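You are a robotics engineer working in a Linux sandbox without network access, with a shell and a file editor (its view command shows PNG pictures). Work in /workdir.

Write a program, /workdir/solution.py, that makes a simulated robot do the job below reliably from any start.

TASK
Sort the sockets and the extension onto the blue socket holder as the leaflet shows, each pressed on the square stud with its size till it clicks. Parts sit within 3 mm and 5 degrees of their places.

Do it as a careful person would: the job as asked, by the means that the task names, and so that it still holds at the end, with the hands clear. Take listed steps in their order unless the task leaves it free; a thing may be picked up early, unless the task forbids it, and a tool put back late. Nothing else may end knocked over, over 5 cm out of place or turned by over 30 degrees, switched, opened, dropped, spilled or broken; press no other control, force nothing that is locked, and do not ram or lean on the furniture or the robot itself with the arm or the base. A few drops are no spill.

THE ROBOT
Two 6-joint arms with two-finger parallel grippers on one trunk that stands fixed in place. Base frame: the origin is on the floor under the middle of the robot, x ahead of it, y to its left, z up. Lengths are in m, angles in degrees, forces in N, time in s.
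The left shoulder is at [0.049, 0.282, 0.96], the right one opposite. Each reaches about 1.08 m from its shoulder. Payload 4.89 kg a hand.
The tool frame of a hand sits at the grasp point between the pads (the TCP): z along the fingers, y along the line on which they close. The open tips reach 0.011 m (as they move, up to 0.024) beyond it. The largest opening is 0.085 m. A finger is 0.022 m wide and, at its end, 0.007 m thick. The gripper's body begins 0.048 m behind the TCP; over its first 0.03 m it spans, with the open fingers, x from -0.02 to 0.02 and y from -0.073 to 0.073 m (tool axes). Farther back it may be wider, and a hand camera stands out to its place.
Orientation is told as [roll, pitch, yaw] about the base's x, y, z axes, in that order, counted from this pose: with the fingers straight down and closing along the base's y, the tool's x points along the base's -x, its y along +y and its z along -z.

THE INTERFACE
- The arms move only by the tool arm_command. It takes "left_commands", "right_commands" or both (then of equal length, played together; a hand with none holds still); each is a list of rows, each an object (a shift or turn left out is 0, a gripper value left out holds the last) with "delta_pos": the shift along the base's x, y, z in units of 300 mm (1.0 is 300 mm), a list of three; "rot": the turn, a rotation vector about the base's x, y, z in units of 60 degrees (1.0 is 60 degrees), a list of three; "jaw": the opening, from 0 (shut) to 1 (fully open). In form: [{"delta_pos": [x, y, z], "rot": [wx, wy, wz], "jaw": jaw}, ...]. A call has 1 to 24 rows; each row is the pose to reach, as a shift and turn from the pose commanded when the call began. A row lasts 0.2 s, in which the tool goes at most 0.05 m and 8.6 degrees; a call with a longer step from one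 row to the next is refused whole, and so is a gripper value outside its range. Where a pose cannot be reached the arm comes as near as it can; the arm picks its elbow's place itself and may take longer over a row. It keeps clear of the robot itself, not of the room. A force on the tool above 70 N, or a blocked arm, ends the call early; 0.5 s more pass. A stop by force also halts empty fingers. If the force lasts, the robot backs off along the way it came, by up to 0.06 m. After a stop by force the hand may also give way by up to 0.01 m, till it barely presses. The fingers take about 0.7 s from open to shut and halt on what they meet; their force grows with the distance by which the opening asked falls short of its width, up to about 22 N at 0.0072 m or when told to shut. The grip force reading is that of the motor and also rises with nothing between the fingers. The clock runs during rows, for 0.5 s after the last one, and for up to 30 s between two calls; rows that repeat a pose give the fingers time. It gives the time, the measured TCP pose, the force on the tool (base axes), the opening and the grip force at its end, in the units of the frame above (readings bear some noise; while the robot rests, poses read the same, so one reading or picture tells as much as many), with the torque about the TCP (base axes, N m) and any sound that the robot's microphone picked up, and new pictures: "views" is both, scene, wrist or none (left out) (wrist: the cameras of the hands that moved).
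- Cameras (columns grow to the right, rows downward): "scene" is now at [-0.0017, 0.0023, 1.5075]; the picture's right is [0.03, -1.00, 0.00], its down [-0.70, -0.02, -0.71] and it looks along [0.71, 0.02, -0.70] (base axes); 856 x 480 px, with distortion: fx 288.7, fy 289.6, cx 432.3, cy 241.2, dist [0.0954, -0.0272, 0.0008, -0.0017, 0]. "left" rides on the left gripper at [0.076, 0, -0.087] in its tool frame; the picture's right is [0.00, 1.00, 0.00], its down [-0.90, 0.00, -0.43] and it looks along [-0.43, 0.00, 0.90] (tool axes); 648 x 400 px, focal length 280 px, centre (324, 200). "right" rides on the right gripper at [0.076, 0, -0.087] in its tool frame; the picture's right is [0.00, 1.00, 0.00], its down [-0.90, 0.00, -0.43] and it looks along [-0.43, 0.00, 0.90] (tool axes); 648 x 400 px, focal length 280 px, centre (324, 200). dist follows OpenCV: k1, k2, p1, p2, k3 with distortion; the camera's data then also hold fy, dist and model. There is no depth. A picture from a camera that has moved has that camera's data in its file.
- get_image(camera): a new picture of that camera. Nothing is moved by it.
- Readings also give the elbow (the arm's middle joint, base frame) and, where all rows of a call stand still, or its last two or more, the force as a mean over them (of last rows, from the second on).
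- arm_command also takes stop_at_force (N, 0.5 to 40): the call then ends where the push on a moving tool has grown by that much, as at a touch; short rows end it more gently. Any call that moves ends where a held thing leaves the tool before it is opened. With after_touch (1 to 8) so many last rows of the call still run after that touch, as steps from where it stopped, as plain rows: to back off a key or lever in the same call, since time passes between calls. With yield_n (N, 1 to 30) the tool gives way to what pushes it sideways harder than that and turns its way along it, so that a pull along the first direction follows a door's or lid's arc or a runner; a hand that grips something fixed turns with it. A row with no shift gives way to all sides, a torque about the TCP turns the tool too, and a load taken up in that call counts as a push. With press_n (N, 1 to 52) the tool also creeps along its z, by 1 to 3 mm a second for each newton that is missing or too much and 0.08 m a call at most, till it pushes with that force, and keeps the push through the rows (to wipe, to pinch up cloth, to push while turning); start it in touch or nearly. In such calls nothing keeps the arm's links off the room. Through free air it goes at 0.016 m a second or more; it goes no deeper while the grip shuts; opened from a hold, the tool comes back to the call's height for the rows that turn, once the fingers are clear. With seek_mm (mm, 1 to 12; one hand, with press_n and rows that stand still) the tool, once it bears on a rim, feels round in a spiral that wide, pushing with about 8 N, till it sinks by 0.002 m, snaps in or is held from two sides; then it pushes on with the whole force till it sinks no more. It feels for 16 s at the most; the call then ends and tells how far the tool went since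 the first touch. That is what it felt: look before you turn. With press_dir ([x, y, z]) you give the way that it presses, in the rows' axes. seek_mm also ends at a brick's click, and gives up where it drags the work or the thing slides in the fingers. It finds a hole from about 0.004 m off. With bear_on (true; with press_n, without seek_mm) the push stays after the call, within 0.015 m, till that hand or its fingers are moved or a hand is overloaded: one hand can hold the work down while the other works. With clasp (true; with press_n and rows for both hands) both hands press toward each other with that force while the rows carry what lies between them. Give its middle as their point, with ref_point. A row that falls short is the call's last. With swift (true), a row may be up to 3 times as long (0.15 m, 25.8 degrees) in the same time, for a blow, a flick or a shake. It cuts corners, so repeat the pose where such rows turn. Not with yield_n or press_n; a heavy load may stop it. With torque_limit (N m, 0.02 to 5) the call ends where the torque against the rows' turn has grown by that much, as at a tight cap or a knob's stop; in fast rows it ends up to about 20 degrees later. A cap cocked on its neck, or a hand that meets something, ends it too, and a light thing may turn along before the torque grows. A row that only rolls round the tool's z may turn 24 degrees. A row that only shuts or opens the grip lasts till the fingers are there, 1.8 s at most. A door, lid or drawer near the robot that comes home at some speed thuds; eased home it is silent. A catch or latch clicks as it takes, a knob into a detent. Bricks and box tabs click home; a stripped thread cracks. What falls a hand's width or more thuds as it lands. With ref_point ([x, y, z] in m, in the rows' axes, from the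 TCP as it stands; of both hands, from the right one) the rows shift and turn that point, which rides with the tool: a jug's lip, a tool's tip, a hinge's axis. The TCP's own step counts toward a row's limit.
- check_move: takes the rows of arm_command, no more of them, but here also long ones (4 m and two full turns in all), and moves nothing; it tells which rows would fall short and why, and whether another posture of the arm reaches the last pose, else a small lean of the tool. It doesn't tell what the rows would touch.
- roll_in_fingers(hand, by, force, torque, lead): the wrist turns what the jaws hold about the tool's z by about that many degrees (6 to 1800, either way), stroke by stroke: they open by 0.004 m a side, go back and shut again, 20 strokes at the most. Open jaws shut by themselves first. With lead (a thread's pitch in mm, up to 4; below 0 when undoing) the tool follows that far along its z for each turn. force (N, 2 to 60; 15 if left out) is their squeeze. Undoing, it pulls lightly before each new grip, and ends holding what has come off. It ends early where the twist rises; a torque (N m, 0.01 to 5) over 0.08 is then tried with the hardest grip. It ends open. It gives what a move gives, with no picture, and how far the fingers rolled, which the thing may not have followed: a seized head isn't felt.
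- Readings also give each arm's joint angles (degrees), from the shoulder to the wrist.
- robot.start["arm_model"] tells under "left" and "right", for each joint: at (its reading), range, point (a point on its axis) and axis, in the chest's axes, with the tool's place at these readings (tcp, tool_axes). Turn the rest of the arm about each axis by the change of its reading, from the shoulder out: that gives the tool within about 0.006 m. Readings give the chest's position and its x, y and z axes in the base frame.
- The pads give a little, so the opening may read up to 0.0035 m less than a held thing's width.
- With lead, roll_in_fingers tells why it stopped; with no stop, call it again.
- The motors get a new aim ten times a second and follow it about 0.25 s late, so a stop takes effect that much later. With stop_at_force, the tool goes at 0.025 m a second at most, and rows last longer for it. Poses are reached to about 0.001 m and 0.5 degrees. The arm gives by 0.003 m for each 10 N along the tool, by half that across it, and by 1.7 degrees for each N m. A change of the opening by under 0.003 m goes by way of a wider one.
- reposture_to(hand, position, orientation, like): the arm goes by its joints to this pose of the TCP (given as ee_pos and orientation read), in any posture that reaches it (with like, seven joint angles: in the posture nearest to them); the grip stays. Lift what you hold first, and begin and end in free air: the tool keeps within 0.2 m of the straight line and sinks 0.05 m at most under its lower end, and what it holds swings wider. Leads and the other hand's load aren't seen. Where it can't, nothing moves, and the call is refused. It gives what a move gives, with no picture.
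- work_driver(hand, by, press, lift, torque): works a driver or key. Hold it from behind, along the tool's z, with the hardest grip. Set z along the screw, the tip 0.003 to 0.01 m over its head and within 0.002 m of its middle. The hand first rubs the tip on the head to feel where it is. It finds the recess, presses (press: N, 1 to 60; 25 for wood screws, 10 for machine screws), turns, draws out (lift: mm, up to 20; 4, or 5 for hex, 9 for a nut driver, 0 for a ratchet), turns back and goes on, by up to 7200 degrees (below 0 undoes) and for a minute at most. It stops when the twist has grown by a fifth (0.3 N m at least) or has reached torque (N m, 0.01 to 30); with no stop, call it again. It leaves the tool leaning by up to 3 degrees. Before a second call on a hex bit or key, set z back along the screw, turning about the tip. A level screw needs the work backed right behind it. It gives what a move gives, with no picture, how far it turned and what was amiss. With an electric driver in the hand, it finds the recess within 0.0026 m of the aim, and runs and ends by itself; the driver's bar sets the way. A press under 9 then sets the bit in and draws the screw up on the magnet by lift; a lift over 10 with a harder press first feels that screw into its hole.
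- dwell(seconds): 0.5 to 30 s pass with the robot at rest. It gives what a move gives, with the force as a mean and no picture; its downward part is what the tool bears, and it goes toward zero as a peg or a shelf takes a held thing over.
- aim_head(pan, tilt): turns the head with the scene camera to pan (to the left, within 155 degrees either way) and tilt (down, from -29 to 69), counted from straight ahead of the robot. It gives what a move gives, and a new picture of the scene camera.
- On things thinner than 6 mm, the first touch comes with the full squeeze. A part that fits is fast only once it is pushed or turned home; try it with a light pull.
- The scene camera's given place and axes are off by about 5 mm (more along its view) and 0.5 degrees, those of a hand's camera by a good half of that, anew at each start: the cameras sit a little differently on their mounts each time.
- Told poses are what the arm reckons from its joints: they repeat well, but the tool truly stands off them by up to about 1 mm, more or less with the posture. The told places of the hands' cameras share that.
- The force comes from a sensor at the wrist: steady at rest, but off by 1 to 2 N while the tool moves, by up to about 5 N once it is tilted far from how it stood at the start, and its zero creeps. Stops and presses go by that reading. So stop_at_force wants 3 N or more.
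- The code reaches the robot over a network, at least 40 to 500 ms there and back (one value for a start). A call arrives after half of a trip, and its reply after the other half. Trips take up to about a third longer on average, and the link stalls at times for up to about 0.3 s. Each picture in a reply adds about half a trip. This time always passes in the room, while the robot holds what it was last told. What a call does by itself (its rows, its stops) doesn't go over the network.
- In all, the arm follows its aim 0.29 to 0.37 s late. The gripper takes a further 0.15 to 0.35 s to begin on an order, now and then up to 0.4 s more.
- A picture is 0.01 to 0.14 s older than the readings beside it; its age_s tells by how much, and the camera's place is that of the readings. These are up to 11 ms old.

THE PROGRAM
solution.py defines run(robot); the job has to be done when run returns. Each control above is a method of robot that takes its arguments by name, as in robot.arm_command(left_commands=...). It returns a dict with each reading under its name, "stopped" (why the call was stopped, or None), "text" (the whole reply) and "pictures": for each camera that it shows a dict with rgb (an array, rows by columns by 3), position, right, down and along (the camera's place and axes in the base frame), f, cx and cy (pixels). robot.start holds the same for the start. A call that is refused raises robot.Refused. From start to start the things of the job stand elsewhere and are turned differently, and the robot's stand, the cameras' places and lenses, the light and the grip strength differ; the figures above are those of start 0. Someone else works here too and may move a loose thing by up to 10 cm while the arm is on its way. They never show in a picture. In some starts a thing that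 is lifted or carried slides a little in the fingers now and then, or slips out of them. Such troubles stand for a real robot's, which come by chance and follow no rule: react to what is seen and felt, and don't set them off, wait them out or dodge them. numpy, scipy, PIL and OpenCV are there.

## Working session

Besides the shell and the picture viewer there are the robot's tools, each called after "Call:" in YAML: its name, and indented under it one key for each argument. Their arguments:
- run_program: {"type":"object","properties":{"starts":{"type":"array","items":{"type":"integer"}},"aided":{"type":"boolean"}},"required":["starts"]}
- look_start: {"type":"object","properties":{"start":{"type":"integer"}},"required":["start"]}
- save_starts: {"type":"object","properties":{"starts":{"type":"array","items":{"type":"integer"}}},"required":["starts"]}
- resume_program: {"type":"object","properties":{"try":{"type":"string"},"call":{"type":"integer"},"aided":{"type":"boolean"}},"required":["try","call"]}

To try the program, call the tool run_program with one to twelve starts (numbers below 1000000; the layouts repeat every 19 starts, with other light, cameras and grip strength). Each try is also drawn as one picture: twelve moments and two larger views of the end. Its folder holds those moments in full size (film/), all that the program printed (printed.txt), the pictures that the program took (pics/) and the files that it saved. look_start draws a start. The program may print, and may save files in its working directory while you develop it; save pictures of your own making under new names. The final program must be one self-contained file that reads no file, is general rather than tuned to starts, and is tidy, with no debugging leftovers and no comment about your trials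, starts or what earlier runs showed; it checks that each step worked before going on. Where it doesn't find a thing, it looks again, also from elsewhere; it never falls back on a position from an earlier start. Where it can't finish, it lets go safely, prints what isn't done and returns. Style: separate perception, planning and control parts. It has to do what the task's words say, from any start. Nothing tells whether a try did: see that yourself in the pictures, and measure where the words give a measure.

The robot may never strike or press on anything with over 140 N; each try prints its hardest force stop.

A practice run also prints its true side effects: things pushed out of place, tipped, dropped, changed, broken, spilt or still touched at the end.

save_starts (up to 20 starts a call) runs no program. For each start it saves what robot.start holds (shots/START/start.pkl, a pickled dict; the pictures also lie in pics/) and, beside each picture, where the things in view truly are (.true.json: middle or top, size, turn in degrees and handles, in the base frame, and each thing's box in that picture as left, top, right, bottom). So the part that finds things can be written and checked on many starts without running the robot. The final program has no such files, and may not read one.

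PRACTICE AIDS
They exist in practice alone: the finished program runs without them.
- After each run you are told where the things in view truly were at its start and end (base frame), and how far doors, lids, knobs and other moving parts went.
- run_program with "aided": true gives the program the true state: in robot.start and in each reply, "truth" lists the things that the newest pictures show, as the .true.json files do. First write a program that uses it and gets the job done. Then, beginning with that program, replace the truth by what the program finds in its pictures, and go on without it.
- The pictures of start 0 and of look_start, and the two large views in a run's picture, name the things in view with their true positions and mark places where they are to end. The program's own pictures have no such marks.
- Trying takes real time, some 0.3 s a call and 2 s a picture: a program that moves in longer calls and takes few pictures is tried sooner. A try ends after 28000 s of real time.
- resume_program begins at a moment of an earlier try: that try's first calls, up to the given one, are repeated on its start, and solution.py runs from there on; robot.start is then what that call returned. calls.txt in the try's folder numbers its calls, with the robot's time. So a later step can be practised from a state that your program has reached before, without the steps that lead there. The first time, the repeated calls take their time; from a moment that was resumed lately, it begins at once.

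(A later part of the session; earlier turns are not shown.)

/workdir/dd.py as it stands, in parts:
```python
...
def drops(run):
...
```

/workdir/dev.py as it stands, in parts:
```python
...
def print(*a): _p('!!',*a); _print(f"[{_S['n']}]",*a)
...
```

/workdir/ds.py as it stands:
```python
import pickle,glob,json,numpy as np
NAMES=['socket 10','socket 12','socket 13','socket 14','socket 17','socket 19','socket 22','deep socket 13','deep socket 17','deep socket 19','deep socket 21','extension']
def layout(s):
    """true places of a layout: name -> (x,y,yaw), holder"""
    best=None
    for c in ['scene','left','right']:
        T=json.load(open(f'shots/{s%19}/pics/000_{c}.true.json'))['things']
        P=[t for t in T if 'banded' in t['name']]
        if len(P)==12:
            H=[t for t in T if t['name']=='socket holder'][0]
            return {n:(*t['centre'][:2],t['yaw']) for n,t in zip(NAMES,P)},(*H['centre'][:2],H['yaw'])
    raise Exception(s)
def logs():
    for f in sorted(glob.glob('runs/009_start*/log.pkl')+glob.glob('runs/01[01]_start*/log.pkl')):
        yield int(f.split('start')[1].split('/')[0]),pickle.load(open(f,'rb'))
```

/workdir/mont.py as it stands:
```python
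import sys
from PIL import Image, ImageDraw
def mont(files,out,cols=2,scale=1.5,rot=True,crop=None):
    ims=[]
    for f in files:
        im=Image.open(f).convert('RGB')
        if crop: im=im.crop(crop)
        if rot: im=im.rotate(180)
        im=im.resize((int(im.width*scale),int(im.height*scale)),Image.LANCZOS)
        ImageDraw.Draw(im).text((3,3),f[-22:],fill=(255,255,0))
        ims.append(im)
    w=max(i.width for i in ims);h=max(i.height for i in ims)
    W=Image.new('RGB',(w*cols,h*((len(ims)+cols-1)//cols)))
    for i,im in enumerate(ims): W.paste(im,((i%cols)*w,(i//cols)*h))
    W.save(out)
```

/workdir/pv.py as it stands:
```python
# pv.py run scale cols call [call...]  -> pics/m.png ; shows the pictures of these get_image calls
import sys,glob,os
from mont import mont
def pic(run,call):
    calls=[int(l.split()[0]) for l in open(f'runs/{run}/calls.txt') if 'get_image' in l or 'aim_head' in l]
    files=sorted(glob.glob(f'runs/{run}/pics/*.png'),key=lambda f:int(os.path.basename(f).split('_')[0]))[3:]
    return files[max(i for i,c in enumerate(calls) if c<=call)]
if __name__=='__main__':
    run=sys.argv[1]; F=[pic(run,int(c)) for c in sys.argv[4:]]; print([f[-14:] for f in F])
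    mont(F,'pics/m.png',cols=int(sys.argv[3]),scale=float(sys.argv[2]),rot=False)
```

```bash
cd /workdir && cat src/60_job.py
```

```text
# ======================================================================================
# The job
# ======================================================================================

class Scout:
    """Takes the cameras about and keeps the map up to date."""
    SURVEY = ((0.05, 0.11), (-0.10, 0.11), (-0.26, 0.11), (-0.26, 0.33), (-0.10, 0.33), (0.05, 0.33))
    WIDE_SURVEY = ((0.15, 0.22), (-0.02, 0.02), (-0.18, 0.02), (-0.36, 0.12), (-0.36, 0.40), (-0.18, 0.46), (0.02, 0.46))

    def __init__(self, robot, hands, bench):
        self.robot, self.hands, self.bench = robot, hands, bench

    def look_from(self, arm, place, height, yaw=0.0, tilt=15.0):
        arm.opening = FULL_OPENING
        pose = Pose(np.array([place[0], place[1], self.bench.height + height]), yaw, tilt)
        self.hands.go(arm, within_reach(self.bench, arm.side, pose))
        return arm.look()

    def survey(self, arm, stops=SURVEY, turn=0.0):
        """Views of this hand's half of the bench."""
        sign = 1 if arm.side == "left" else -1
        return [self.look_from(arm, self.bench.holder.foot + (dx, sign * dy, 0), 0.19, sign * turn) for dx, dy in stops]

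    # ---- the holder -------------------------------------------------------------------

    def find_bench(self):
        """Find the holder and the leaflets with the head's camera; gives its view."""
        self.hands.park()
        for pan, tilt in ((0, 45), (15, 52), (-15, 52), (0, 35)):
            view = View(self.robot.aim_head(pan=pan, tilt=tilt)["pictures"]["scene"])
            holder = find_holder([view], BENCH_HEIGHTS)
            if holder:
                self.bench.holder, self.bench.leaflets = holder, find_leaflets(view, holder.foot[2])
                if self.bench.leaflets:
                    break
        if self.bench.holder is None:
            raise Trouble("the holder isn't to be seen")
        return view

    def calibrate(self, arm):
        """Find how a hand's camera sits, from views of the holder at several turns of the hand."""
        bench = self.bench
        for back in (0.06, 0.12, 0.0, 0.06):
            views = [self.look_from(arm, bench.holder.foot - (back, 0, 0), 0.24, tilt=8)]
            guess = find_holder(views, BENCH_HEIGHTS, bench.holder.foot)
            if guess is None:
                self.find_bench()
                continue
            bench.holder = guess
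            views += [self.look_from(arm, guess.foot, 0.15, yaw, tilt) for yaw, tilt in ((-55, 0), (0, -8), (55, 0))]
            guess = find_holder(views, guess.foot[2] + np.array([-0.015, 0.015]), guess.foot) or guess
            share, holder, mount = fit_holder(views, guess, reaches=(10, 8, 5, 3, 2, 2), calibrate=True)
            if share >= 0.75:
                bench.holder, arm.holder, arm.mount = holder, holder, mount
                return
        raise Trouble(f"the {arm.side} hand's camera doesn't make the holder out")

    def track_holder(self, arm, view, held=()):
        """Bring the holder's place up to date from a hand's view; tell whether that worked."""
        bench = self.bench

        def fit(guess, reaches):
            return fit_holder([view], guess, [*held, *replace(bench, holder=guess).outlines()], reaches)[:2]

        fits = [fit(arm.holder, (2.5, 2, 2))]
        if fits[0][0] < 0.85:
            fits += [fit(bench.holder, reaches) for reaches in ((4, 3, 2), (8, 5, 3, 2))]
        if max(share for share, _ in fits) < 0.6:
            guess = find_holder([view], [bench.height] * 2, bench.holder.foot, held)
            fits += [fit(guess, (10, 8, 5, 3, 2))] if guess else []
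        share, holder = max(fits, key=lambda fitted: fitted[0])
        if share >= 0.6:
            bench.holder = arm.holder = holder
        return share >= 0.6

    def refind_holder(self):
        arm = self.hands.nearer(self.bench.holder.foot)
        for back, yaw in ((0.03, 0), (0.10, 0), (0.0, 50), (0.0, -50)):
            if self.track_holder(arm, self.look_from(arm, self.bench.holder.foot - (back, 0, 0), 0.24, yaw, 0)):
                return
        raise Trouble("the holder isn't to be seen from above")

    # ---- the parts --------------------------------------------------------------------

    def note_standing(self, views):
        """Map anew the parts that stand on the bench; gives the views' colours."""
        bench, looks = self.bench, [Tints(view, self.bench.height) for view in views]
        kinds = [kind for kind in LEAFLET_ORDER if kind not in bench.seated]
        for kind, part in list(bench.loose.items()):
            bench.forget(kind, part.foot)
        bench.loose = {kind: Frame(foot) for kind, foot in find_standing(looks, bench, kinds, WORK_AREA).items()}
        return looks

    def map_bench(self):
        bench, head_view, views = self.bench, self.find_bench(), []
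        for arm in self.hands.arms.values():
            self.calibrate(arm)
            bench.leaflets = find_leaflets(head_view, bench.height) or bench.leaflets
            views += self.survey(arm)
        bench.clutter = find_clutter(self.note_standing(views), bench)
        bench.known_wood = [*bench.holder.points(rectangle_edges((0, 0), HOLDER_SIZE, 0, 0.02)[0]),
                            *(part.foot for part in bench.loose.values())]

    def refresh(self):
        self.refind_holder()
        self.note_standing([view for arm in self.hands.arms.values() for view in self.survey(arm)])

    def examine(self, kind, place):
        """Look at a place from close by, and map the part if it is there; tell whether it is."""
        arm = self.hands.nearer(place)
        views = [self.look_from(arm, place, LOOK_HEIGHT, yaw, tilt) for yaw, tilt in ((-65, 0), (0, 8), (65, 0))]
        if self.bench.off_holder(place) < 0.02:
            self.track_holder(arm, views[1])
        part = identify(views, self.bench, kind, place)
        if part:
            self.bench.loose[kind] = part
        return part is not None

    def sweeps(self, near):
        """Sets of views that reach ever farther from a place, each with the area that it covers."""
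        views = []
        if near is not None:
            views += [self.look_from(self.hands.nearer(near), near + shift, 0.19, yaw)
                      for shift, yaw in (((-0.06, 0, 0), 0), ((0, 0.07, 0), -35), ((0, -0.07, 0), 35), ((-0.16, 0, 0), 0))]
            yield views, area_round(near, 0.16)
        for stops, turn in ((self.SURVEY, 0.0), (self.WIDE_SURVEY, 25.0)):
            views += [view for arm in self.hands.arms.values() for view in self.survey(arm, stops, turn)]
            yield views, WORK_AREA

    def search(self, kind):
        """Look for a part where it was last, then round that place, then all over the bench."""
        near = self.bench.last_seen.get(kind)
        if near is not None and self.examine(kind, near):
            return
        for views, area in self.sweeps(near):
            if any(self.examine(kind, place) for place in likely_places(views, self.bench, kind, area)[:3]):
                return
        raise Lost("it isn't to be seen on the bench")

    def sits(self, kind):
        """Whether a part is seen on its stud, from where the hand is or else from three sides."""
        arm = self.hands.working
        for yaw in (None, 0, 50, -50):
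            view = arm.look() if yaw is None else self.look_from(arm, self.bench.seat(kind).foot, 0.16, yaw, 0)
            self.track_holder(arm, view)
            seat = self.bench.seat(kind)
            part = measure_standing(view, kind, seat)
            if part and np.linalg.norm(part.foot - seat.foot) < 0.003:
                return True
        return False

    @staticmethod
    def watch_grip(arm, view, grip):
        """The grip as this view shows it now."""
        tool = arm.measured_pose()
        closing = spokes(tool.yaw + 90)
        expected = Frame(arm.point(grip.foot), tool.yaw - grip.twist, (grip.tilt - tool.tilt) * closing)
        part = measure_held(view, grip.kind, expected, closing)
        if part:
            grip = replace(grip, foot=(part.foot - tool.at) @ arm.axes, tilt=tool.tilt + part.lean @ closing,
                           twist=grip.twist + wrap(expected.yaw - part.yaw, 360 / grip.kind.corners))
        arm.load.hang = grip.hang
        return grip


class Job:
    STEPS = 14               # for one part, at the most
    ENTERED = 0.0033         # a foot this far below a stud's top has slipped over it

    def __init__(self, robot):
        self.bench = Bench()
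        self.hands = Hands(robot, self.bench)
        self.scout = Scout(robot, self.hands, self.bench)

    # ---- taking up and setting down ---------------------------------------------------

    def hover(self, kind, away):
        """Go over a standing part and measure it; gives the plan for it, None if there is none."""
        bench = self.bench
        plan = plan_part(bench, kind, away=away)
        for turn in (0, 40) if plan else ():
            arm, guess = self.hands.arms[plan.side], bench.loose[kind]
            arm.opening = plan.grip.width + 0.03
            pose = plan.grip.pose(guess.foot, np.clip(plan.yaw, -60, 60) - np.copysign(turn, plan.yaw))
            self.hands.go(arm, within_reach(bench, arm.side, pose.at_height(bench.height + LOOK_HEIGHT)))
            view = arm.look()
            part = measure_standing(view, kind, guess)
            if part and band_shows(Tints(view, bench.height), kind, part):
                bench.loose[kind] = part
                return plan_part(bench, kind, [arm.side], away)
        if plan:
            bench.forget(kind, bench.loose[kind].foot)
            raise Trouble("it isn't where it was")

    def reach_down(self, arm, goal):
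        """Bring the open fingers down round a part."""
        if arm.lower(goal.at[2], force=6):
            if arm.pose.at[2] > goal.at[2] + 0.004:
                self.bench.failed_poses.append(goal)
                raise Blocked("the hand met something on its way down")
            arm.move(arm.pose.shifted(0.002 * UP))

    def pick(self, arm, plan):
        """Close the fingers on a standing part; gives the grip as it came out."""
        kind, part = plan.grip.kind, self.bench.loose[plan.grip.kind]
        goal = plan.grip.pose(part.foot, plan.yaw)
        arm.opening = plan.grip.width + PICK_PLAY
        above = goal.at_height(self.bench.height + LOOK_HEIGHT)
        self.bench.forget(kind, part.foot)
        arm.move(above)
        arm.settle(above, plan.grip.foot)
        self.reach_down(arm, goal)
        part = measure_standing(arm.look(), kind, part, 0.004)
        if part is None:
            self.bench.failed_poses.append(goal)
            raise Trouble("it isn't between the fingers")
        arm.grasp(kind, plan.grip.width, plan.grip.hang)
        tool = arm.measured_pose()
        foot = (part.foot - tool.at) @ arm.axes * (1, 0, 1)
        grip = replace(plan.grip, foot=foot, tilt=tool.tilt, twist=tool.yaw - part.yaw)
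        return self.scout.watch_grip(arm, arm.look(), grip)

    def set_down(self, arm, goal, opening):
        """Lower the load in this pose till it bears, and let go of it."""
        self.hands.go_over(arm, goal)
        if not arm.touch_down(goal.at[2]) or arm.pose.at[2] > goal.at[2] + 0.016:
            self.bench.failed_poses.append(goal)
            raise Blocked("it didn't come to rest on the bench")
        arm.release(opening)
        self.hands.lift(arm)

    def stand_on(self, arm, grip, spot, yaw):
        """Stand a held part on a spot of the bench."""
        self.hands.go_over(arm, grip.pose(spot, yaw))
        grip = self.scout.watch_grip(arm, arm.look(), grip)
        self.set_down(arm, grip.pose(spot, yaw), grip.width + PICK_PLAY)
        self.bench.loose[grip.kind] = Frame(spot, yaw - grip.twist)

    def rescue(self, kind):
        """Stand a fallen part up, or lay it where that can be done; tell whether there is a way."""
        bench, plan = self.bench, plan_rescue(self.bench, kind)
        if plan is None:
            return False
        arm, part = self.hands.arms[plan.side], bench.loose[kind]
        arm.opening = plan.width + plan.play
        self.hands.go_over(arm, plan.take)
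        bench.forget(kind, part.points(kind.height / 2 * UP))
        arm.move(plan.take.at_height(bench.height + LOOK_HEIGHT))
        self.reach_down(arm, plan.take)
        bench.failed_poses.append(plan.take)
        arm.grasp(kind, plan.width, max(plan.take.at[2], plan.leave.at[2]) - bench.height)
        self.set_down(arm, plan.leave, plan.width + plan.play)
        bench.forget(kind, plan.outcome.points(kind.height / 2 * UP))
        return True

    # ---- onto the stud ----------------------------------------------------------------

    def over_stud(self, grip, yaw, gap):
        return grip.pose(self.bench.seat(grip.kind).foot + (STUD_TOP - SEAT + gap) * UP, yaw)

    def depth(self, arm, grip):
        """How far the held part's foot is below the studs' tops."""
        return self.bench.height + STUD_TOP - arm.point(grip.foot)[2]

    def aim(self, arm, grip, hole):
        """The tool's yaw at which a hole with this turn suits the stud; None if the hand has no room."""
        yaw, cost = seating_yaw(seating_costs(self.bench, grip)[arm.side], grip.twist + self.bench.holder.yaw + hole)
        return yaw if cost < 100 else None

    def look_down(self, arm, grip):
        """Measure the held part and the holder; gives the grip and whether the holder was seen."""
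        view = arm.look()
        grip = self.scout.watch_grip(arm, view, grip)
        held = arm.point(grip.foot) + ring(grip.kind.radius + 0.002, (0, grip.kind.height))
        return grip, self.scout.track_holder(arm, view, [held])

    def bring(self, arm, grip, hole):
        """Carry a part over its stud, wherever the holder is by now; gives the grip and the tool's yaw."""
        for back, rise in ((0, 0), (0, 0), (0, 0.05), (0.08, 0.05), (0.16, 0.05), (0, 0), (0, 0.05)):
            yaw, before = self.aim(arm, grip, hole), self.bench.seat(grip.kind).foot
            if yaw is None:
                return grip, None
            self.hands.go(arm, grip.pose(before + (-back, 0, CLEAR_HEIGHT - SEAT + rise), yaw))
            grip, seen = self.look_down(arm, grip)
            if seen and not back and apart(self.bench.seat(grip.kind).foot, before) < 0.008:
                return grip, self.aim(arm, grip, hole)
        raise Blocked("the holder isn't to be seen from above")

    def approach(self, arm, grip, hole):
        """Bring a part to just over its stud; gives the grip and the tool's yaw, None where it can't be done."""
        bench = self.bench
        for chances in (2, 1, 0):
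            grip, yaw = self.bring(arm, grip, hole)
            if yaw is None:
                break
            start, before = self.over_stud(grip, yaw, 0.009), bench.seat(grip.kind).foot
            arm.move(start.at_height(arm.pose.at[2]))
            if not arm.lower(start.at[2], force=6):
                grip, seen = self.look_down(arm, grip)
                if (seen or not chances) and apart(bench.seat(grip.kind).foot, before) < 0.004:
                    return grip, yaw + wrap(grip.twist + bench.holder.yaw + hole - yaw, 90)
            self.hands.lift(arm)
        return grip, None

    def try_on(self, arm, grip, yaw, seek):
        """Lower a part on its stud at this yaw of the tool; gives how deep its foot went."""
        arm.settle(self.over_stud(grip, yaw, 0.003), grip.foot)
        arm.clicked = False
        arm.lower(arm.pose.at[2] - 0.009, force=5, step=0.001)
        if seek and self.depth(arm, grip) < self.ENTERED:
            arm.seek()
        return self.depth(arm, grip)

    def press_home(self, arm, grip):
        """Push a part that has slipped over its stud down till it clicks; tell whether it is home."""
        for force in (22, 32, 40):
            if not arm.clicked:
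                arm.lower(arm.pose.at[2] + self.depth(arm, grip) - (STUD_TOP - SEAT) - 0.012, force, step=0.0015)
        return arm.clicked or self.depth(arm, self.scout.watch_grip(arm, arm.look(), grip)) > STUD_TOP - SEAT - 0.001

    def seat(self, arm, grip):
        """Put a held part on its stud; gives the grip and whether the part is home."""
        bench = self.bench
        arm.clicked = False
        if apart(arm.point(grip.foot), bench.seat(grip.kind).foot) < 0.003 and self.depth(arm, grip) > self.ENTERED:
            if self.press_home(arm, grip):
                return grip, True
        depths = {hole: -abs(wrap(grip.twist + bench.holder.yaw + hole, 90)) for hole in grip.kind.holes}
        for seek in (False, False, True):
            for hole in sorted(depths, key=depths.get, reverse=True):
                grip, yaw = self.approach(arm, grip, hole)
                if yaw is not None:
                    depths[hole] = self.try_on(arm, grip, yaw, seek)
                    if depths[hole] > self.ENTERED and self.press_home(arm, grip):
                        return grip, True
                    self.hands.lift(arm)
        return grip, False

    # ---- one part ---------------------------------------------------------------------

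    def carry(self, kind, away=None):
        """Take a standing part to its stud or to a better spot; tell whether there is a way."""
        bench, plan = self.bench, self.hover(kind, away)
        if plan is None:
            return False
        arm, home = self.hands.arms[plan.side], bench.loose[kind].foot
        grip = self.pick(arm, plan)
        if plan.spot is not None:
            self.stand_on(arm, grip, plan.spot, plan.spot_yaw)
            return True
        grip, pressed = self.seat(arm, grip)
        if not pressed:
            self.stand_on(arm, grip, home, plan.yaw)
            raise Trouble("it didn't go on its stud")
        arm.release(grip.width + RELEASE_PLAY)
        bench.seated.append(kind)
        self.hands.lift(arm)
        self.verify(kind)
        return True

    def verify(self, kind):
        if not self.scout.sits(kind):
            print(f"{kind.name}: it isn't seen on its stud")
            self.bench.seated.remove(kind)
            self.bench.forget(kind, self.bench.seat(kind).foot)

    def make_room(self, kind):
        """Move the nearest of the standing parts round this one aside."""
        place = self.bench.loose[kind].points(kind.height / 2 * UP)
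        gaps = {other: apart(part.foot, place) for other, part in self.bench.loose.items() if other != kind and not part.tipped}
        if not any(self.carry(other, place) for other in sorted(gaps, key=gaps.get) if gaps[other] < 0.12):
            self.bench.forget(kind, place)
            raise Trouble("no hand gets at it")

    def advance(self, kind):
        """Bring a part one step nearer to its stud."""
        if kind not in self.bench.loose:
            self.scout.search(kind)
        if not (self.rescue(kind) if self.bench.loose[kind].tipped else self.carry(kind)):
            self.make_room(kind)

    def free_hand(self):
        """After a mishap, put back what the working hand still holds and take it up clear of the bench."""
        arm = self.hands.working
        for _ in range(4 if arm else 0):
            with suppress(Trouble):
                if arm.load:
                    load = arm.load
                    self.hands.go_over(arm, load.origin)
                    arm.touch_down(load.origin.at[2])
                    arm.release(load.opening)
                self.hands.lift(arm)
                return

    def sort_in(self, kind):
        for _ in range(self.STEPS):
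            try:
                if kind in self.bench.seated:
                    return
                self.advance(kind)
            except Trouble as trouble:
                print(f"{kind.name}: {trouble}")
                if isinstance(trouble, Dropped):
                    self.bench.forget(trouble.kind, trouble.place)
                self.free_hand()
                if isinstance(trouble, Lost):
                    return
                if isinstance(trouble, Blocked):
                    with suppress(Trouble):
                        self.scout.refresh()

    def run(self):
        try:
            self.hands.clear_the_view()
            self.scout.map_bench()
            for kind in LEAFLET_ORDER:
                self.sort_in(kind)
            for kind in LEAFLET_ORDER:
                if kind in self.bench.seated:
                    self.verify(kind)
                self.sort_in(kind)
        except Trouble as trouble:
            print(trouble)
        finally:
            self.free_hand()
            with suppress(Trouble):
                self.hands.park()
        undone = [kind.name for kind in LEAFLET_ORDER if kind not in self.bench.seated]
        print(f"Not on the holder: {', '.join(undone)}." if undone else "All parts are on their studs.")


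def run(robot):
    Job(robot).run()
```

```bash
cd /workdir && ls runs | tail -20 && ls runs/016_* | head -60 | tr '\n' ' ' && cat dd.py t23.py t22.py
```

```text
010_start31
011_start4
012_start4
013_start23
014_start32
014_start33
014_start34
014_start35
014_start36
014_start37
014_start38
014_start39
015_start32
015_start34
015_start35
015_start38
016_start40
016_start41
016_start42
016_start43
runs/016_start40: calls.pkl calls.txt dev.txt film film.png pics printed.txt solution.py  runs/016_start41: calls.pkl calls.txt dev.txt film film.png pics printed.txt solution.py  runs/016_start42: calls.pkl calls.txt dev.txt film film.png pics printed.txt solution.py  runs/016_start43: calls.pkl calls.txt dev.txt film film.png pics printed.txt solution.py from lib import *
import pickle
from ds import NAMES
K={k.name:k for k in LEAFLET_ORDER}
def drops(run):
    log=pickle.load(open(f'runs/{run}/drop.pkl','rb'))
    T=log['truth']; T=T if isinstance(T,list) else T['things']
    P=[t for t in T if 'banded' in t['name']]; names=list(NAMES)
    if len(P)==11: names.remove('socket 14')
    V=[]
    for tag,side,p,m,w,tr,h in log['views']:
        p['rgb']=cv2.imdecode(p['rgb'],1); V.append((tag,side,View(p,m,w),Frame(*h)))
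    return log,dict(zip(names,P)),V
RUNS=['015_start32','015_start34','015_start35','015_start38']
import re,sys,glob,numpy as np
for f in sorted(glob.glob('runs/'+sys.argv[1]+'/dev.txt')):
    L=open(f).read().split('\n'); seen={}
    print(f)
    for i,l in enumerate(L):
        l=re.sub(r'\s+',' ',l)
        m=re.match(r'\[(\d+)\] IDENTIFY (.*) at \[(.*?)\] -> (.*)',l)
        if 'slipped' in l: print(' ',l)
        if not m: continue
        seen[m[2]]=seen.get(m[2],0)+1
        if seen[m[2]]>int(sys.argv[2]) or (len(sys.argv)>3 and re.search(sys.argv[3],m[2])): continue
        a=next(x for x in L[i::-1] if 'anyhow' in x); sc=re.findall(r'\(\((\d\.\d+)\)',a)
        nxt=next((x for x in L[i+1:] if '!!' in x or 'grasp w' in x or 'IDENTIFY' in x),'')
        r=re.sub(r"[()',]|\.\d?","",m[4]); r=re.sub(r'\s+',' ',r)
        print('    ',m[1],m[2].replace('socket ',''),np.round(np.array(m[3].split(),float)[:2]).astype(int),sc[:2],r,'=>','again' if 'IDENT' in nxt else 'OK' if 'grasp' in nxt else nxt.split(': ')[-1][:22])
import re,sys,glob,numpy as np
for f in sorted(glob.glob('runs/'+sys.argv[1]+'/dev.txt')):
    L=open(f).read().split('\n'); out=[]; name=''
    for i,l in enumerate(L):
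        m=re.match(r'\[\d+\] (.*) plan (\w+) tilt (\d+)',l)
        if m: name=m[1].replace('socket ','').replace('deep ','d').replace('extension','ext')+'/'+m[3]
        if 'PRESS' in l:
            n=next((x for x in L[i:] if 'standing' in x),'')
            m=re.search(r'\[([^\]]*)\]\)',n[6:])
            out.append(name+':'+('%.1f'%np.hypot(*map(float,m[1].split(',')[:2])) if m else 'None'))
    print(f[5:-8],' '.join(out))
```

```bash
cd /workdir && for s in 40 42 43; do echo == $s; grep -n "IDENTIFY socket 22" runs/016_start$s/dev.txt | sed 's/  */ /g' | cut -c1-150 | head -8; done; grep -n "22: it slipped" runs/016_start4*/dev.txt | head
```

```text
== 40
316:[517] IDENTIFY socket 22 at [720. -67.1 895.3] -> (([676. , -68.2, 769.5]), 'tip', 86, 'hd', 172)
321:[524] IDENTIFY socket 22 at [657.2 -65.4 770.9] -> (([673.6, -66.9, 761.6]), 'tip', 80, 'hd', 164)
326:[531] IDENTIFY socket 22 at [655.6 -61.8 764.9] -> (([672.8, -65.2, 764.7]), 'tip', 78, 'hd', 163)
331:[538] IDENTIFY socket 22 at [655.1 -59.6 768.6] -> (([673.1, -65.8, 762.8]), 'tip', 78, 'hd', 162)
336:[545] IDENTIFY socket 22 at [655.4 -60.1 766.9] -> (([672.2, -65.5, 764.8]), 'tip', 77, 'hd', 161)
345:[558] IDENTIFY socket 22 at [654.7 -59.5 769. ] -> (([630.4, -62.9, 780.5]), 'tip', 18, 'hd', -175)
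350:[570] IDENTIFY socket 22 at [624.7 -63.4 798.6] -> (([669.5, -74.9, 763.3]), 'tip', 90, 'hd', 166)
355:[577] IDENTIFY socket 22 at [651.1 -70.2 763.4] -> (([669.1, -75.9, 765.9]), 'tip', 82, 'hd', 160)
== 42
859:[1502] IDENTIFY socket 22 at [ 567. -157. 740.3] -> None
871:[1516] IDENTIFY socket 22 at [690.7 -82.3 779.4] -> None
885:[1523] IDENTIFY socket 22 at [617.5 -47.9 765. ] -> (([622.5, -33.4, 773. ]), 'tip', 15, 'hd', -162)
898:[1535] IDENTIFY socket 22 at [617.8 -34.9 791.3] -> None
910:[1549] IDENTIFY socket 22 at [609.3 -36.7 783.7] -> (([622.8, -36.8, 772. ]), 'tip', 22, 'hd', 133)
923:[1556] IDENTIFY socket 22 at [617.9 -31.5 789.6] -> (([613.5, -26.7, 809.1]), 'tip', 157, 'hd', -38)
934:[1600] IDENTIFY socket 22 at [ 683. -432. 740.2] -> None
937:[1614] IDENTIFY socket 22 at [ 792.7 -490. 758.9] -> None
== 43
414:[681] IDENTIFY socket 22 at [747.1 -97.7 888.1] -> (([732.1, -51.4, 770.2]), 'tip', 15, 'hd', -126)
427:[693] IDENTIFY socket 22 at [729.2 -55.3 788.6] -> (([734.5, -45.5, 774.2]), 'tip', 22, 'hd', -136)
440:[706] IDENTIFY socket 22 at [729.3 -50.5 791.8] -> (([734.4, -44.5, 770. ]), 'tip', 21, 'hd', -166)
456:[718] IDENTIFY socket 22 at [727.8 -46.1 787.7] -> (([724.6, -26.6, 803.3]), 'tip', 2, 'hd', 112)
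463:[730] IDENTIFY socket 22 at [724.4 -26. 822.3] -> (([730.5, -49.3, 768. ]), 'tip', 18, 'hd', 158)
476:[742] IDENTIFY socket 22 at [724.9 -47. 786.1] -> (([757.8, 7.4, 794.4]), 'tip', 40, 'hd', -119)
483:[754] IDENTIFY socket 22 at [752. -3.2 809.1] -> None
495:[768] IDENTIFY socket 22 at [729. -39.7 767.8] -> (([729.6, -36.8, 789.6]), 'tip', 34, 'hd', -119)
runs/016_start40/dev.txt:307:[510] !! socket 22: it slipped out of the fingers
runs/016_start41/dev.txt:326:[561] !! socket 22: it slipped out of the fingers
runs/016_start42/dev.txt:1907:[2753] !! socket 22: it slipped out of the fingers
runs/016_start43/dev.txt:402:[673] !! socket 22: it slipped out of the fingers
```

```bash
cd /workdir && python pv.py 016_start43 1.0 2 676 678 680 690 && head -c 600 runs/016_start43/pics/010_*.json; ls runs/016_start43/pics | head -8; sed -n 670,684p runs/016_start43/calls.txt | cut -c1-150
```

```text
['/728_right.png', '/734_right.png', '/736_right.png', '/746_right.png']
000_left.json
000_left.png
000_right.json
000_right.png
000_scene.json
000_scene.png
004_scene.json
004_scene.png
670 1551.2 s arm_command
671 1551.3 s get_image
672 1555.7 s arm_command
673 1557.3 s arm_command
674 1558.9 s arm_command
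675 1563.3 s arm_command
676 1565.1 s arm_command
677 1565.2 s get_image
678 1569.5 s arm_command
679 1569.6 s get_image
680 1573.9 s arm_command
681 1574.0 s get_image
682 1580.4 s arm_command
683 1582.0 s arm_command
684 1585.6 s arm_commandhead: cannot open 'runs/016_start43/pics/010_*.json' for reading: No such file or directory
```

View /workdir/pics/m.png

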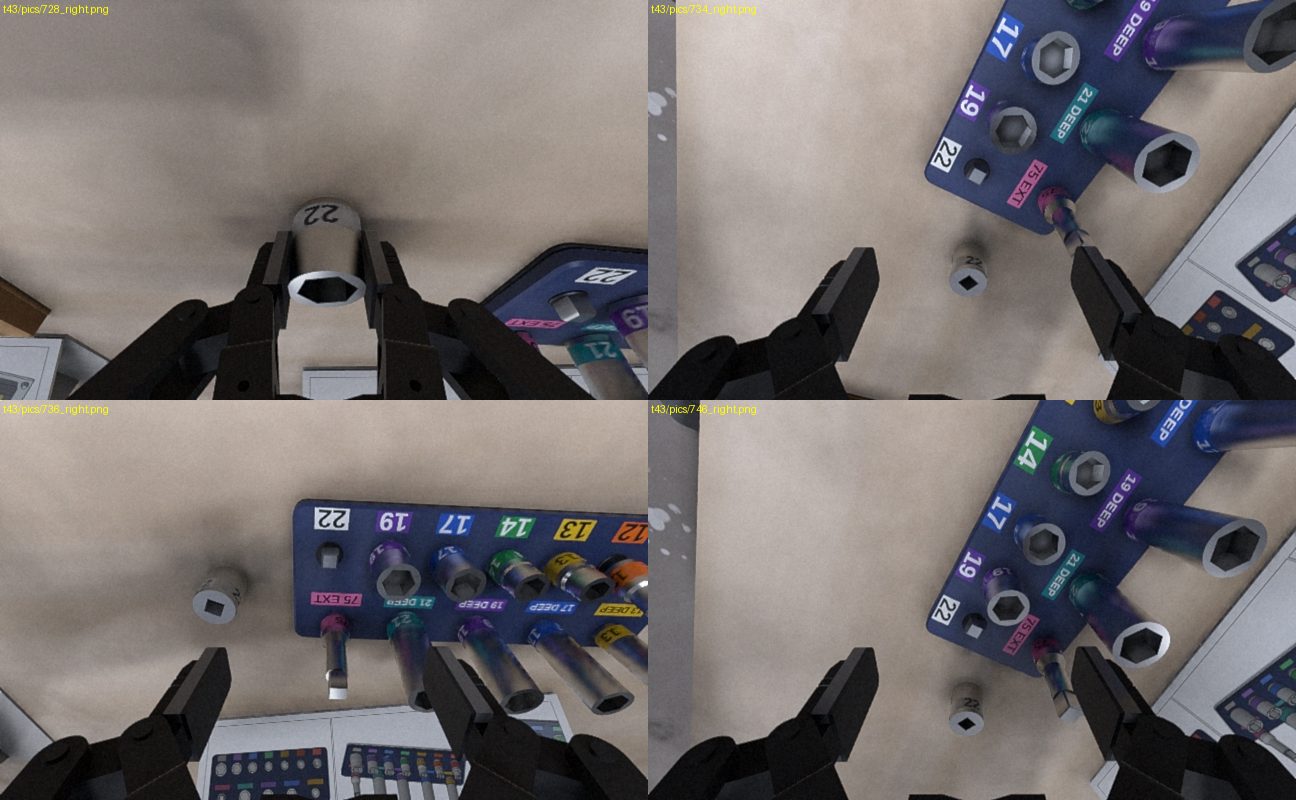

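```bash
cd /workdir && python -c "
from dd import *
log,P,V=drops('015_start34')
for n,t in list(P.items())[:12]: print(n,{k:v for k,v in t.items() if k not in ('name','box','boxes')})
print(len(V),[v[0] for v in V])
" | cut -c1-260; cat t16.py; cat x_drop.py | head -70; cat runs/016_start43/pics/734_right.json
```

```text
socket 10 {'centre': [0.844, 0.016, 0.756], 'size': [0.023, 0.023, 0.038], 'yaw': 79.0, 'tilt': 122, 'foot_top_z': [0.736, 0.776]}
socket 12 {'centre': [0.721, 0.276, 0.759], 'size': [0.023, 0.023, 0.038], 'yaw': -14.0, 'tilt': 0, 'foot_top_z': [0.74, 0.778]}
socket 13 {'centre': [0.669, 0.148, 0.759], 'size': [0.023, 0.023, 0.038], 'yaw': 22.0, 'tilt': 180, 'foot_top_z': [0.74, 0.778]}
socket 14 {'centre': [0.688, 0.127, 0.752], 'size': [0.023, 0.023, 0.038], 'yaw': -21.0, 'tilt': 90, 'foot_top_z': [0.738, 0.765]}
socket 17 {'centre': [0.729, -0.33, 0.752], 'size': [0.025, 0.025, 0.038], 'yaw': 65.0, 'tilt': 90, 'foot_top_z': [0.735, 0.77]}
socket 19 {'centre': [0.605, 0.108, 0.754], 'size': [0.028, 0.028, 0.038], 'yaw': 72.0, 'tilt': 90, 'foot_top_z': [0.736, 0.772]}
socket 22 {'centre': [0.838, -0.143, 0.756], 'size': [0.032, 0.032, 0.038], 'yaw': -32.0, 'tilt': 90, 'foot_top_z': [0.736, 0.775]}
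deep socket 13 {'centre': [0.698, 0.347, 0.752], 'size': [0.023, 0.023, 0.077], 'yaw': -97.0, 'tilt': 90, 'foot_top_z': [0.736, 0.767]}
deep socket 17 {'centre': [0.777, -0.044, 0.766], 'size': [0.025, 0.025, 0.077], 'yaw': -124.0, 'tilt': 91, 'foot_top_z': [0.748, 0.785]}
deep socket 19 {'centre': [0.744, 0.397, 0.754], 'size': [0.028, 0.028, 0.077], 'yaw': 123.0, 'tilt': 90, 'foot_top_z': [0.739, 0.769]}
deep socket 21 {'centre': [0.752, 0.286, 0.755], 'size': [0.03, 0.03, 0.077], 'yaw': 162.0, 'tilt': 90, 'foot_top_z': [0.735, 0.775]}
extension {'centre': [0.758, 0.152, 0.75], 'size': [0.023, 0.023, 0.075], 'yaw': -46.0, 'tilt': 96, 'foot_top_z': [0.735, 0.765]}
45 ['survey', 'survey', 'survey', 'survey', 'survey', 'survey', (0.844, 0.016, 0.756), (0.844, 0.016, 0.756), (0.844, 0.016, 0.756), (0.669, 0.148, 0.759), (0.669, 0.148, 0.759), (0.669, 0.148, 0.759), (0.688, 0.127, 0.752), (0.688, 0.127, 0.752), (0.688, 0.12
from dd import *
import time,sys
np.set_printoptions(precision=0,suppress=True,linewidth=200)
for run in RUNS:
    log,P,V=drops(run); out=[]
    for n,t in P.items():
        vs=[(v,h) for tag,s,v,h in V if tag=='survey']
        k=K[n]; b=Bench(vs[0][1],[Frame(*l) for l in log['leaflets']]); c=np.array(t['centre']); t0=time.time()
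        if c[2]<.5: continue
        R=find_anyhow([v for v,h in vs],b,k,WORK_AREA)
        e=[np.linalg.norm(f.points(k.height/2*UP)-c) for s,f in R]
        out.append(n.replace('socket ','').replace('deep ','d')+'/%d:'%t.get('tilt',0)+','.join('%d%s'%(100*s,'*' if x<.005 else '') for (s,f),x in list(zip(R,e))[:3]))
    print(run[-2:],'  '.join(out),'%.1fs'%(time.time()-t0))

import pickle
def run(robot):
    job=Job(robot); rng=np.random.default_rng(int(robot.start['left_ee_pos'][0]*1e4))
    log={'views':[],'drops':[]}
    def keep(tag,arm,view):
        p=dict(arm.reply['pictures'][arm.side]); p['rgb']=cv2.imencode('.png',np.asarray(p['rgb']))[1]
        log['views'].append((tag,arm.side,p,arm.mount.copy(),arm.width,arm.reply.get('truth'),arm.holder))
    try:
        for arm in job.arms.values(): arm.move(arm.pose.at_height(max(arm.pose.at[2],1.05)),job.parking(arm))
        head=job.find_bench(); looks=[]
        for arm in job.arms.values():
            job.calibrate(arm); job.bench.leaflets=find_leaflets(head,job.bench.height) or job.bench.leaflets
            looks+=job.survey(arm)
        print('missing',job.note_parts(looks,LEAFLET_ORDER)); b=job.bench
        log['before']={k.name:p.foot for k,p in b.loose.items()}; log['leaflets']=[(l.foot,l.yaw) for l in b.leaflets]
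        order=sorted(b.loose,key=lambda k:b.loose[k].foot[1]); onholder=rng.choice(len(order),3,replace=False)
        for i,kind in enumerate(order):
            try:
                plan=job.hover(kind); arm=job.arms[plan.side]; grip=job.pick(arm,plan); foot=b.loose.pop(kind).foot; job.lift(arm)
                goal=replace(arm.pose,tilt=rng.uniform(10,40),yaw=rng.uniform(-70,70))
                if i in onholder:
                    goal=Pose(b.seat(kind).foot,goal.yaw,rng.uniform(0,10)).at_height(arm.pose.at[2]-rng.uniform(0,.04))
                else: goal=goal.shifted((.04*(foot[0]<.55)-.04*(foot[0]>.85),0,-rng.uniform(0,.05)))
                job.go(arm,within_reach(b,arm.side,goal))
                arm.set_opening(grip.width+.02); log['drops'].append((kind.name,arm.point(grip.foot))); job.lift(arm)
            except Trouble as t:
                print(kind.name,t); arm=job.working; arm.opening=.06; arm.pose=arm.measured_pose(); arm.send([arm.pose]); job.lift(arm)
        job.park()
        T=robot.aim_head(pan=0,tilt=45)['truth']; log['truth']=T
        T=T if isinstance(T,list) else T['things']
        P=[t for t in T if 'banded' in t['name']]
        print(len(P),[t.get('tilt',0) for t in P])
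        for arm in job.arms.values():
            sign=1 if arm.side=='left' else -1
            for dx,dy in ((0.05, 0.11), (-0.10, 0.11), (-0.26, 0.11), (-0.26, 0.33), (-0.10, 0.33), (0.05, 0.33)):
                keep('survey',arm,job.look_from(arm,b.holder.foot+(dx,sign*dy,0),.19))
            for n,t in enumerate(P):
                if job.nearer_arm(t['centre']) is arm and t.get('tilt',0)+1000*(t['centre'][2]>.78)>3:
                    at=np.array(t['centre'])+rng.normal(0,.004,3)
                    for yaw,tilt in ((-65,0),(0,8),(65,0)):
                        keep(tuple(t['centre']),arm,job.look_from(arm,at,.135,yaw,tilt))
        job.park()
    finally:
        log['views']=[(*v[:-1],(v[-1].foot,v[-1].yaw)) for v in log['views']]
        pickle.dump(log,open('drop.pkl','wb'))
{"position": [0.7145, -0.0277, 0.962], "right": [0.9079, 0.4192, -0.0038], "down": [0.3793, -0.8175, 0.4334], "along": [0.1786, -0.3949, -0.9012], "f": 279.8, "cx": 324.0, "cy": 200.0, "age_s": 0.098}
```

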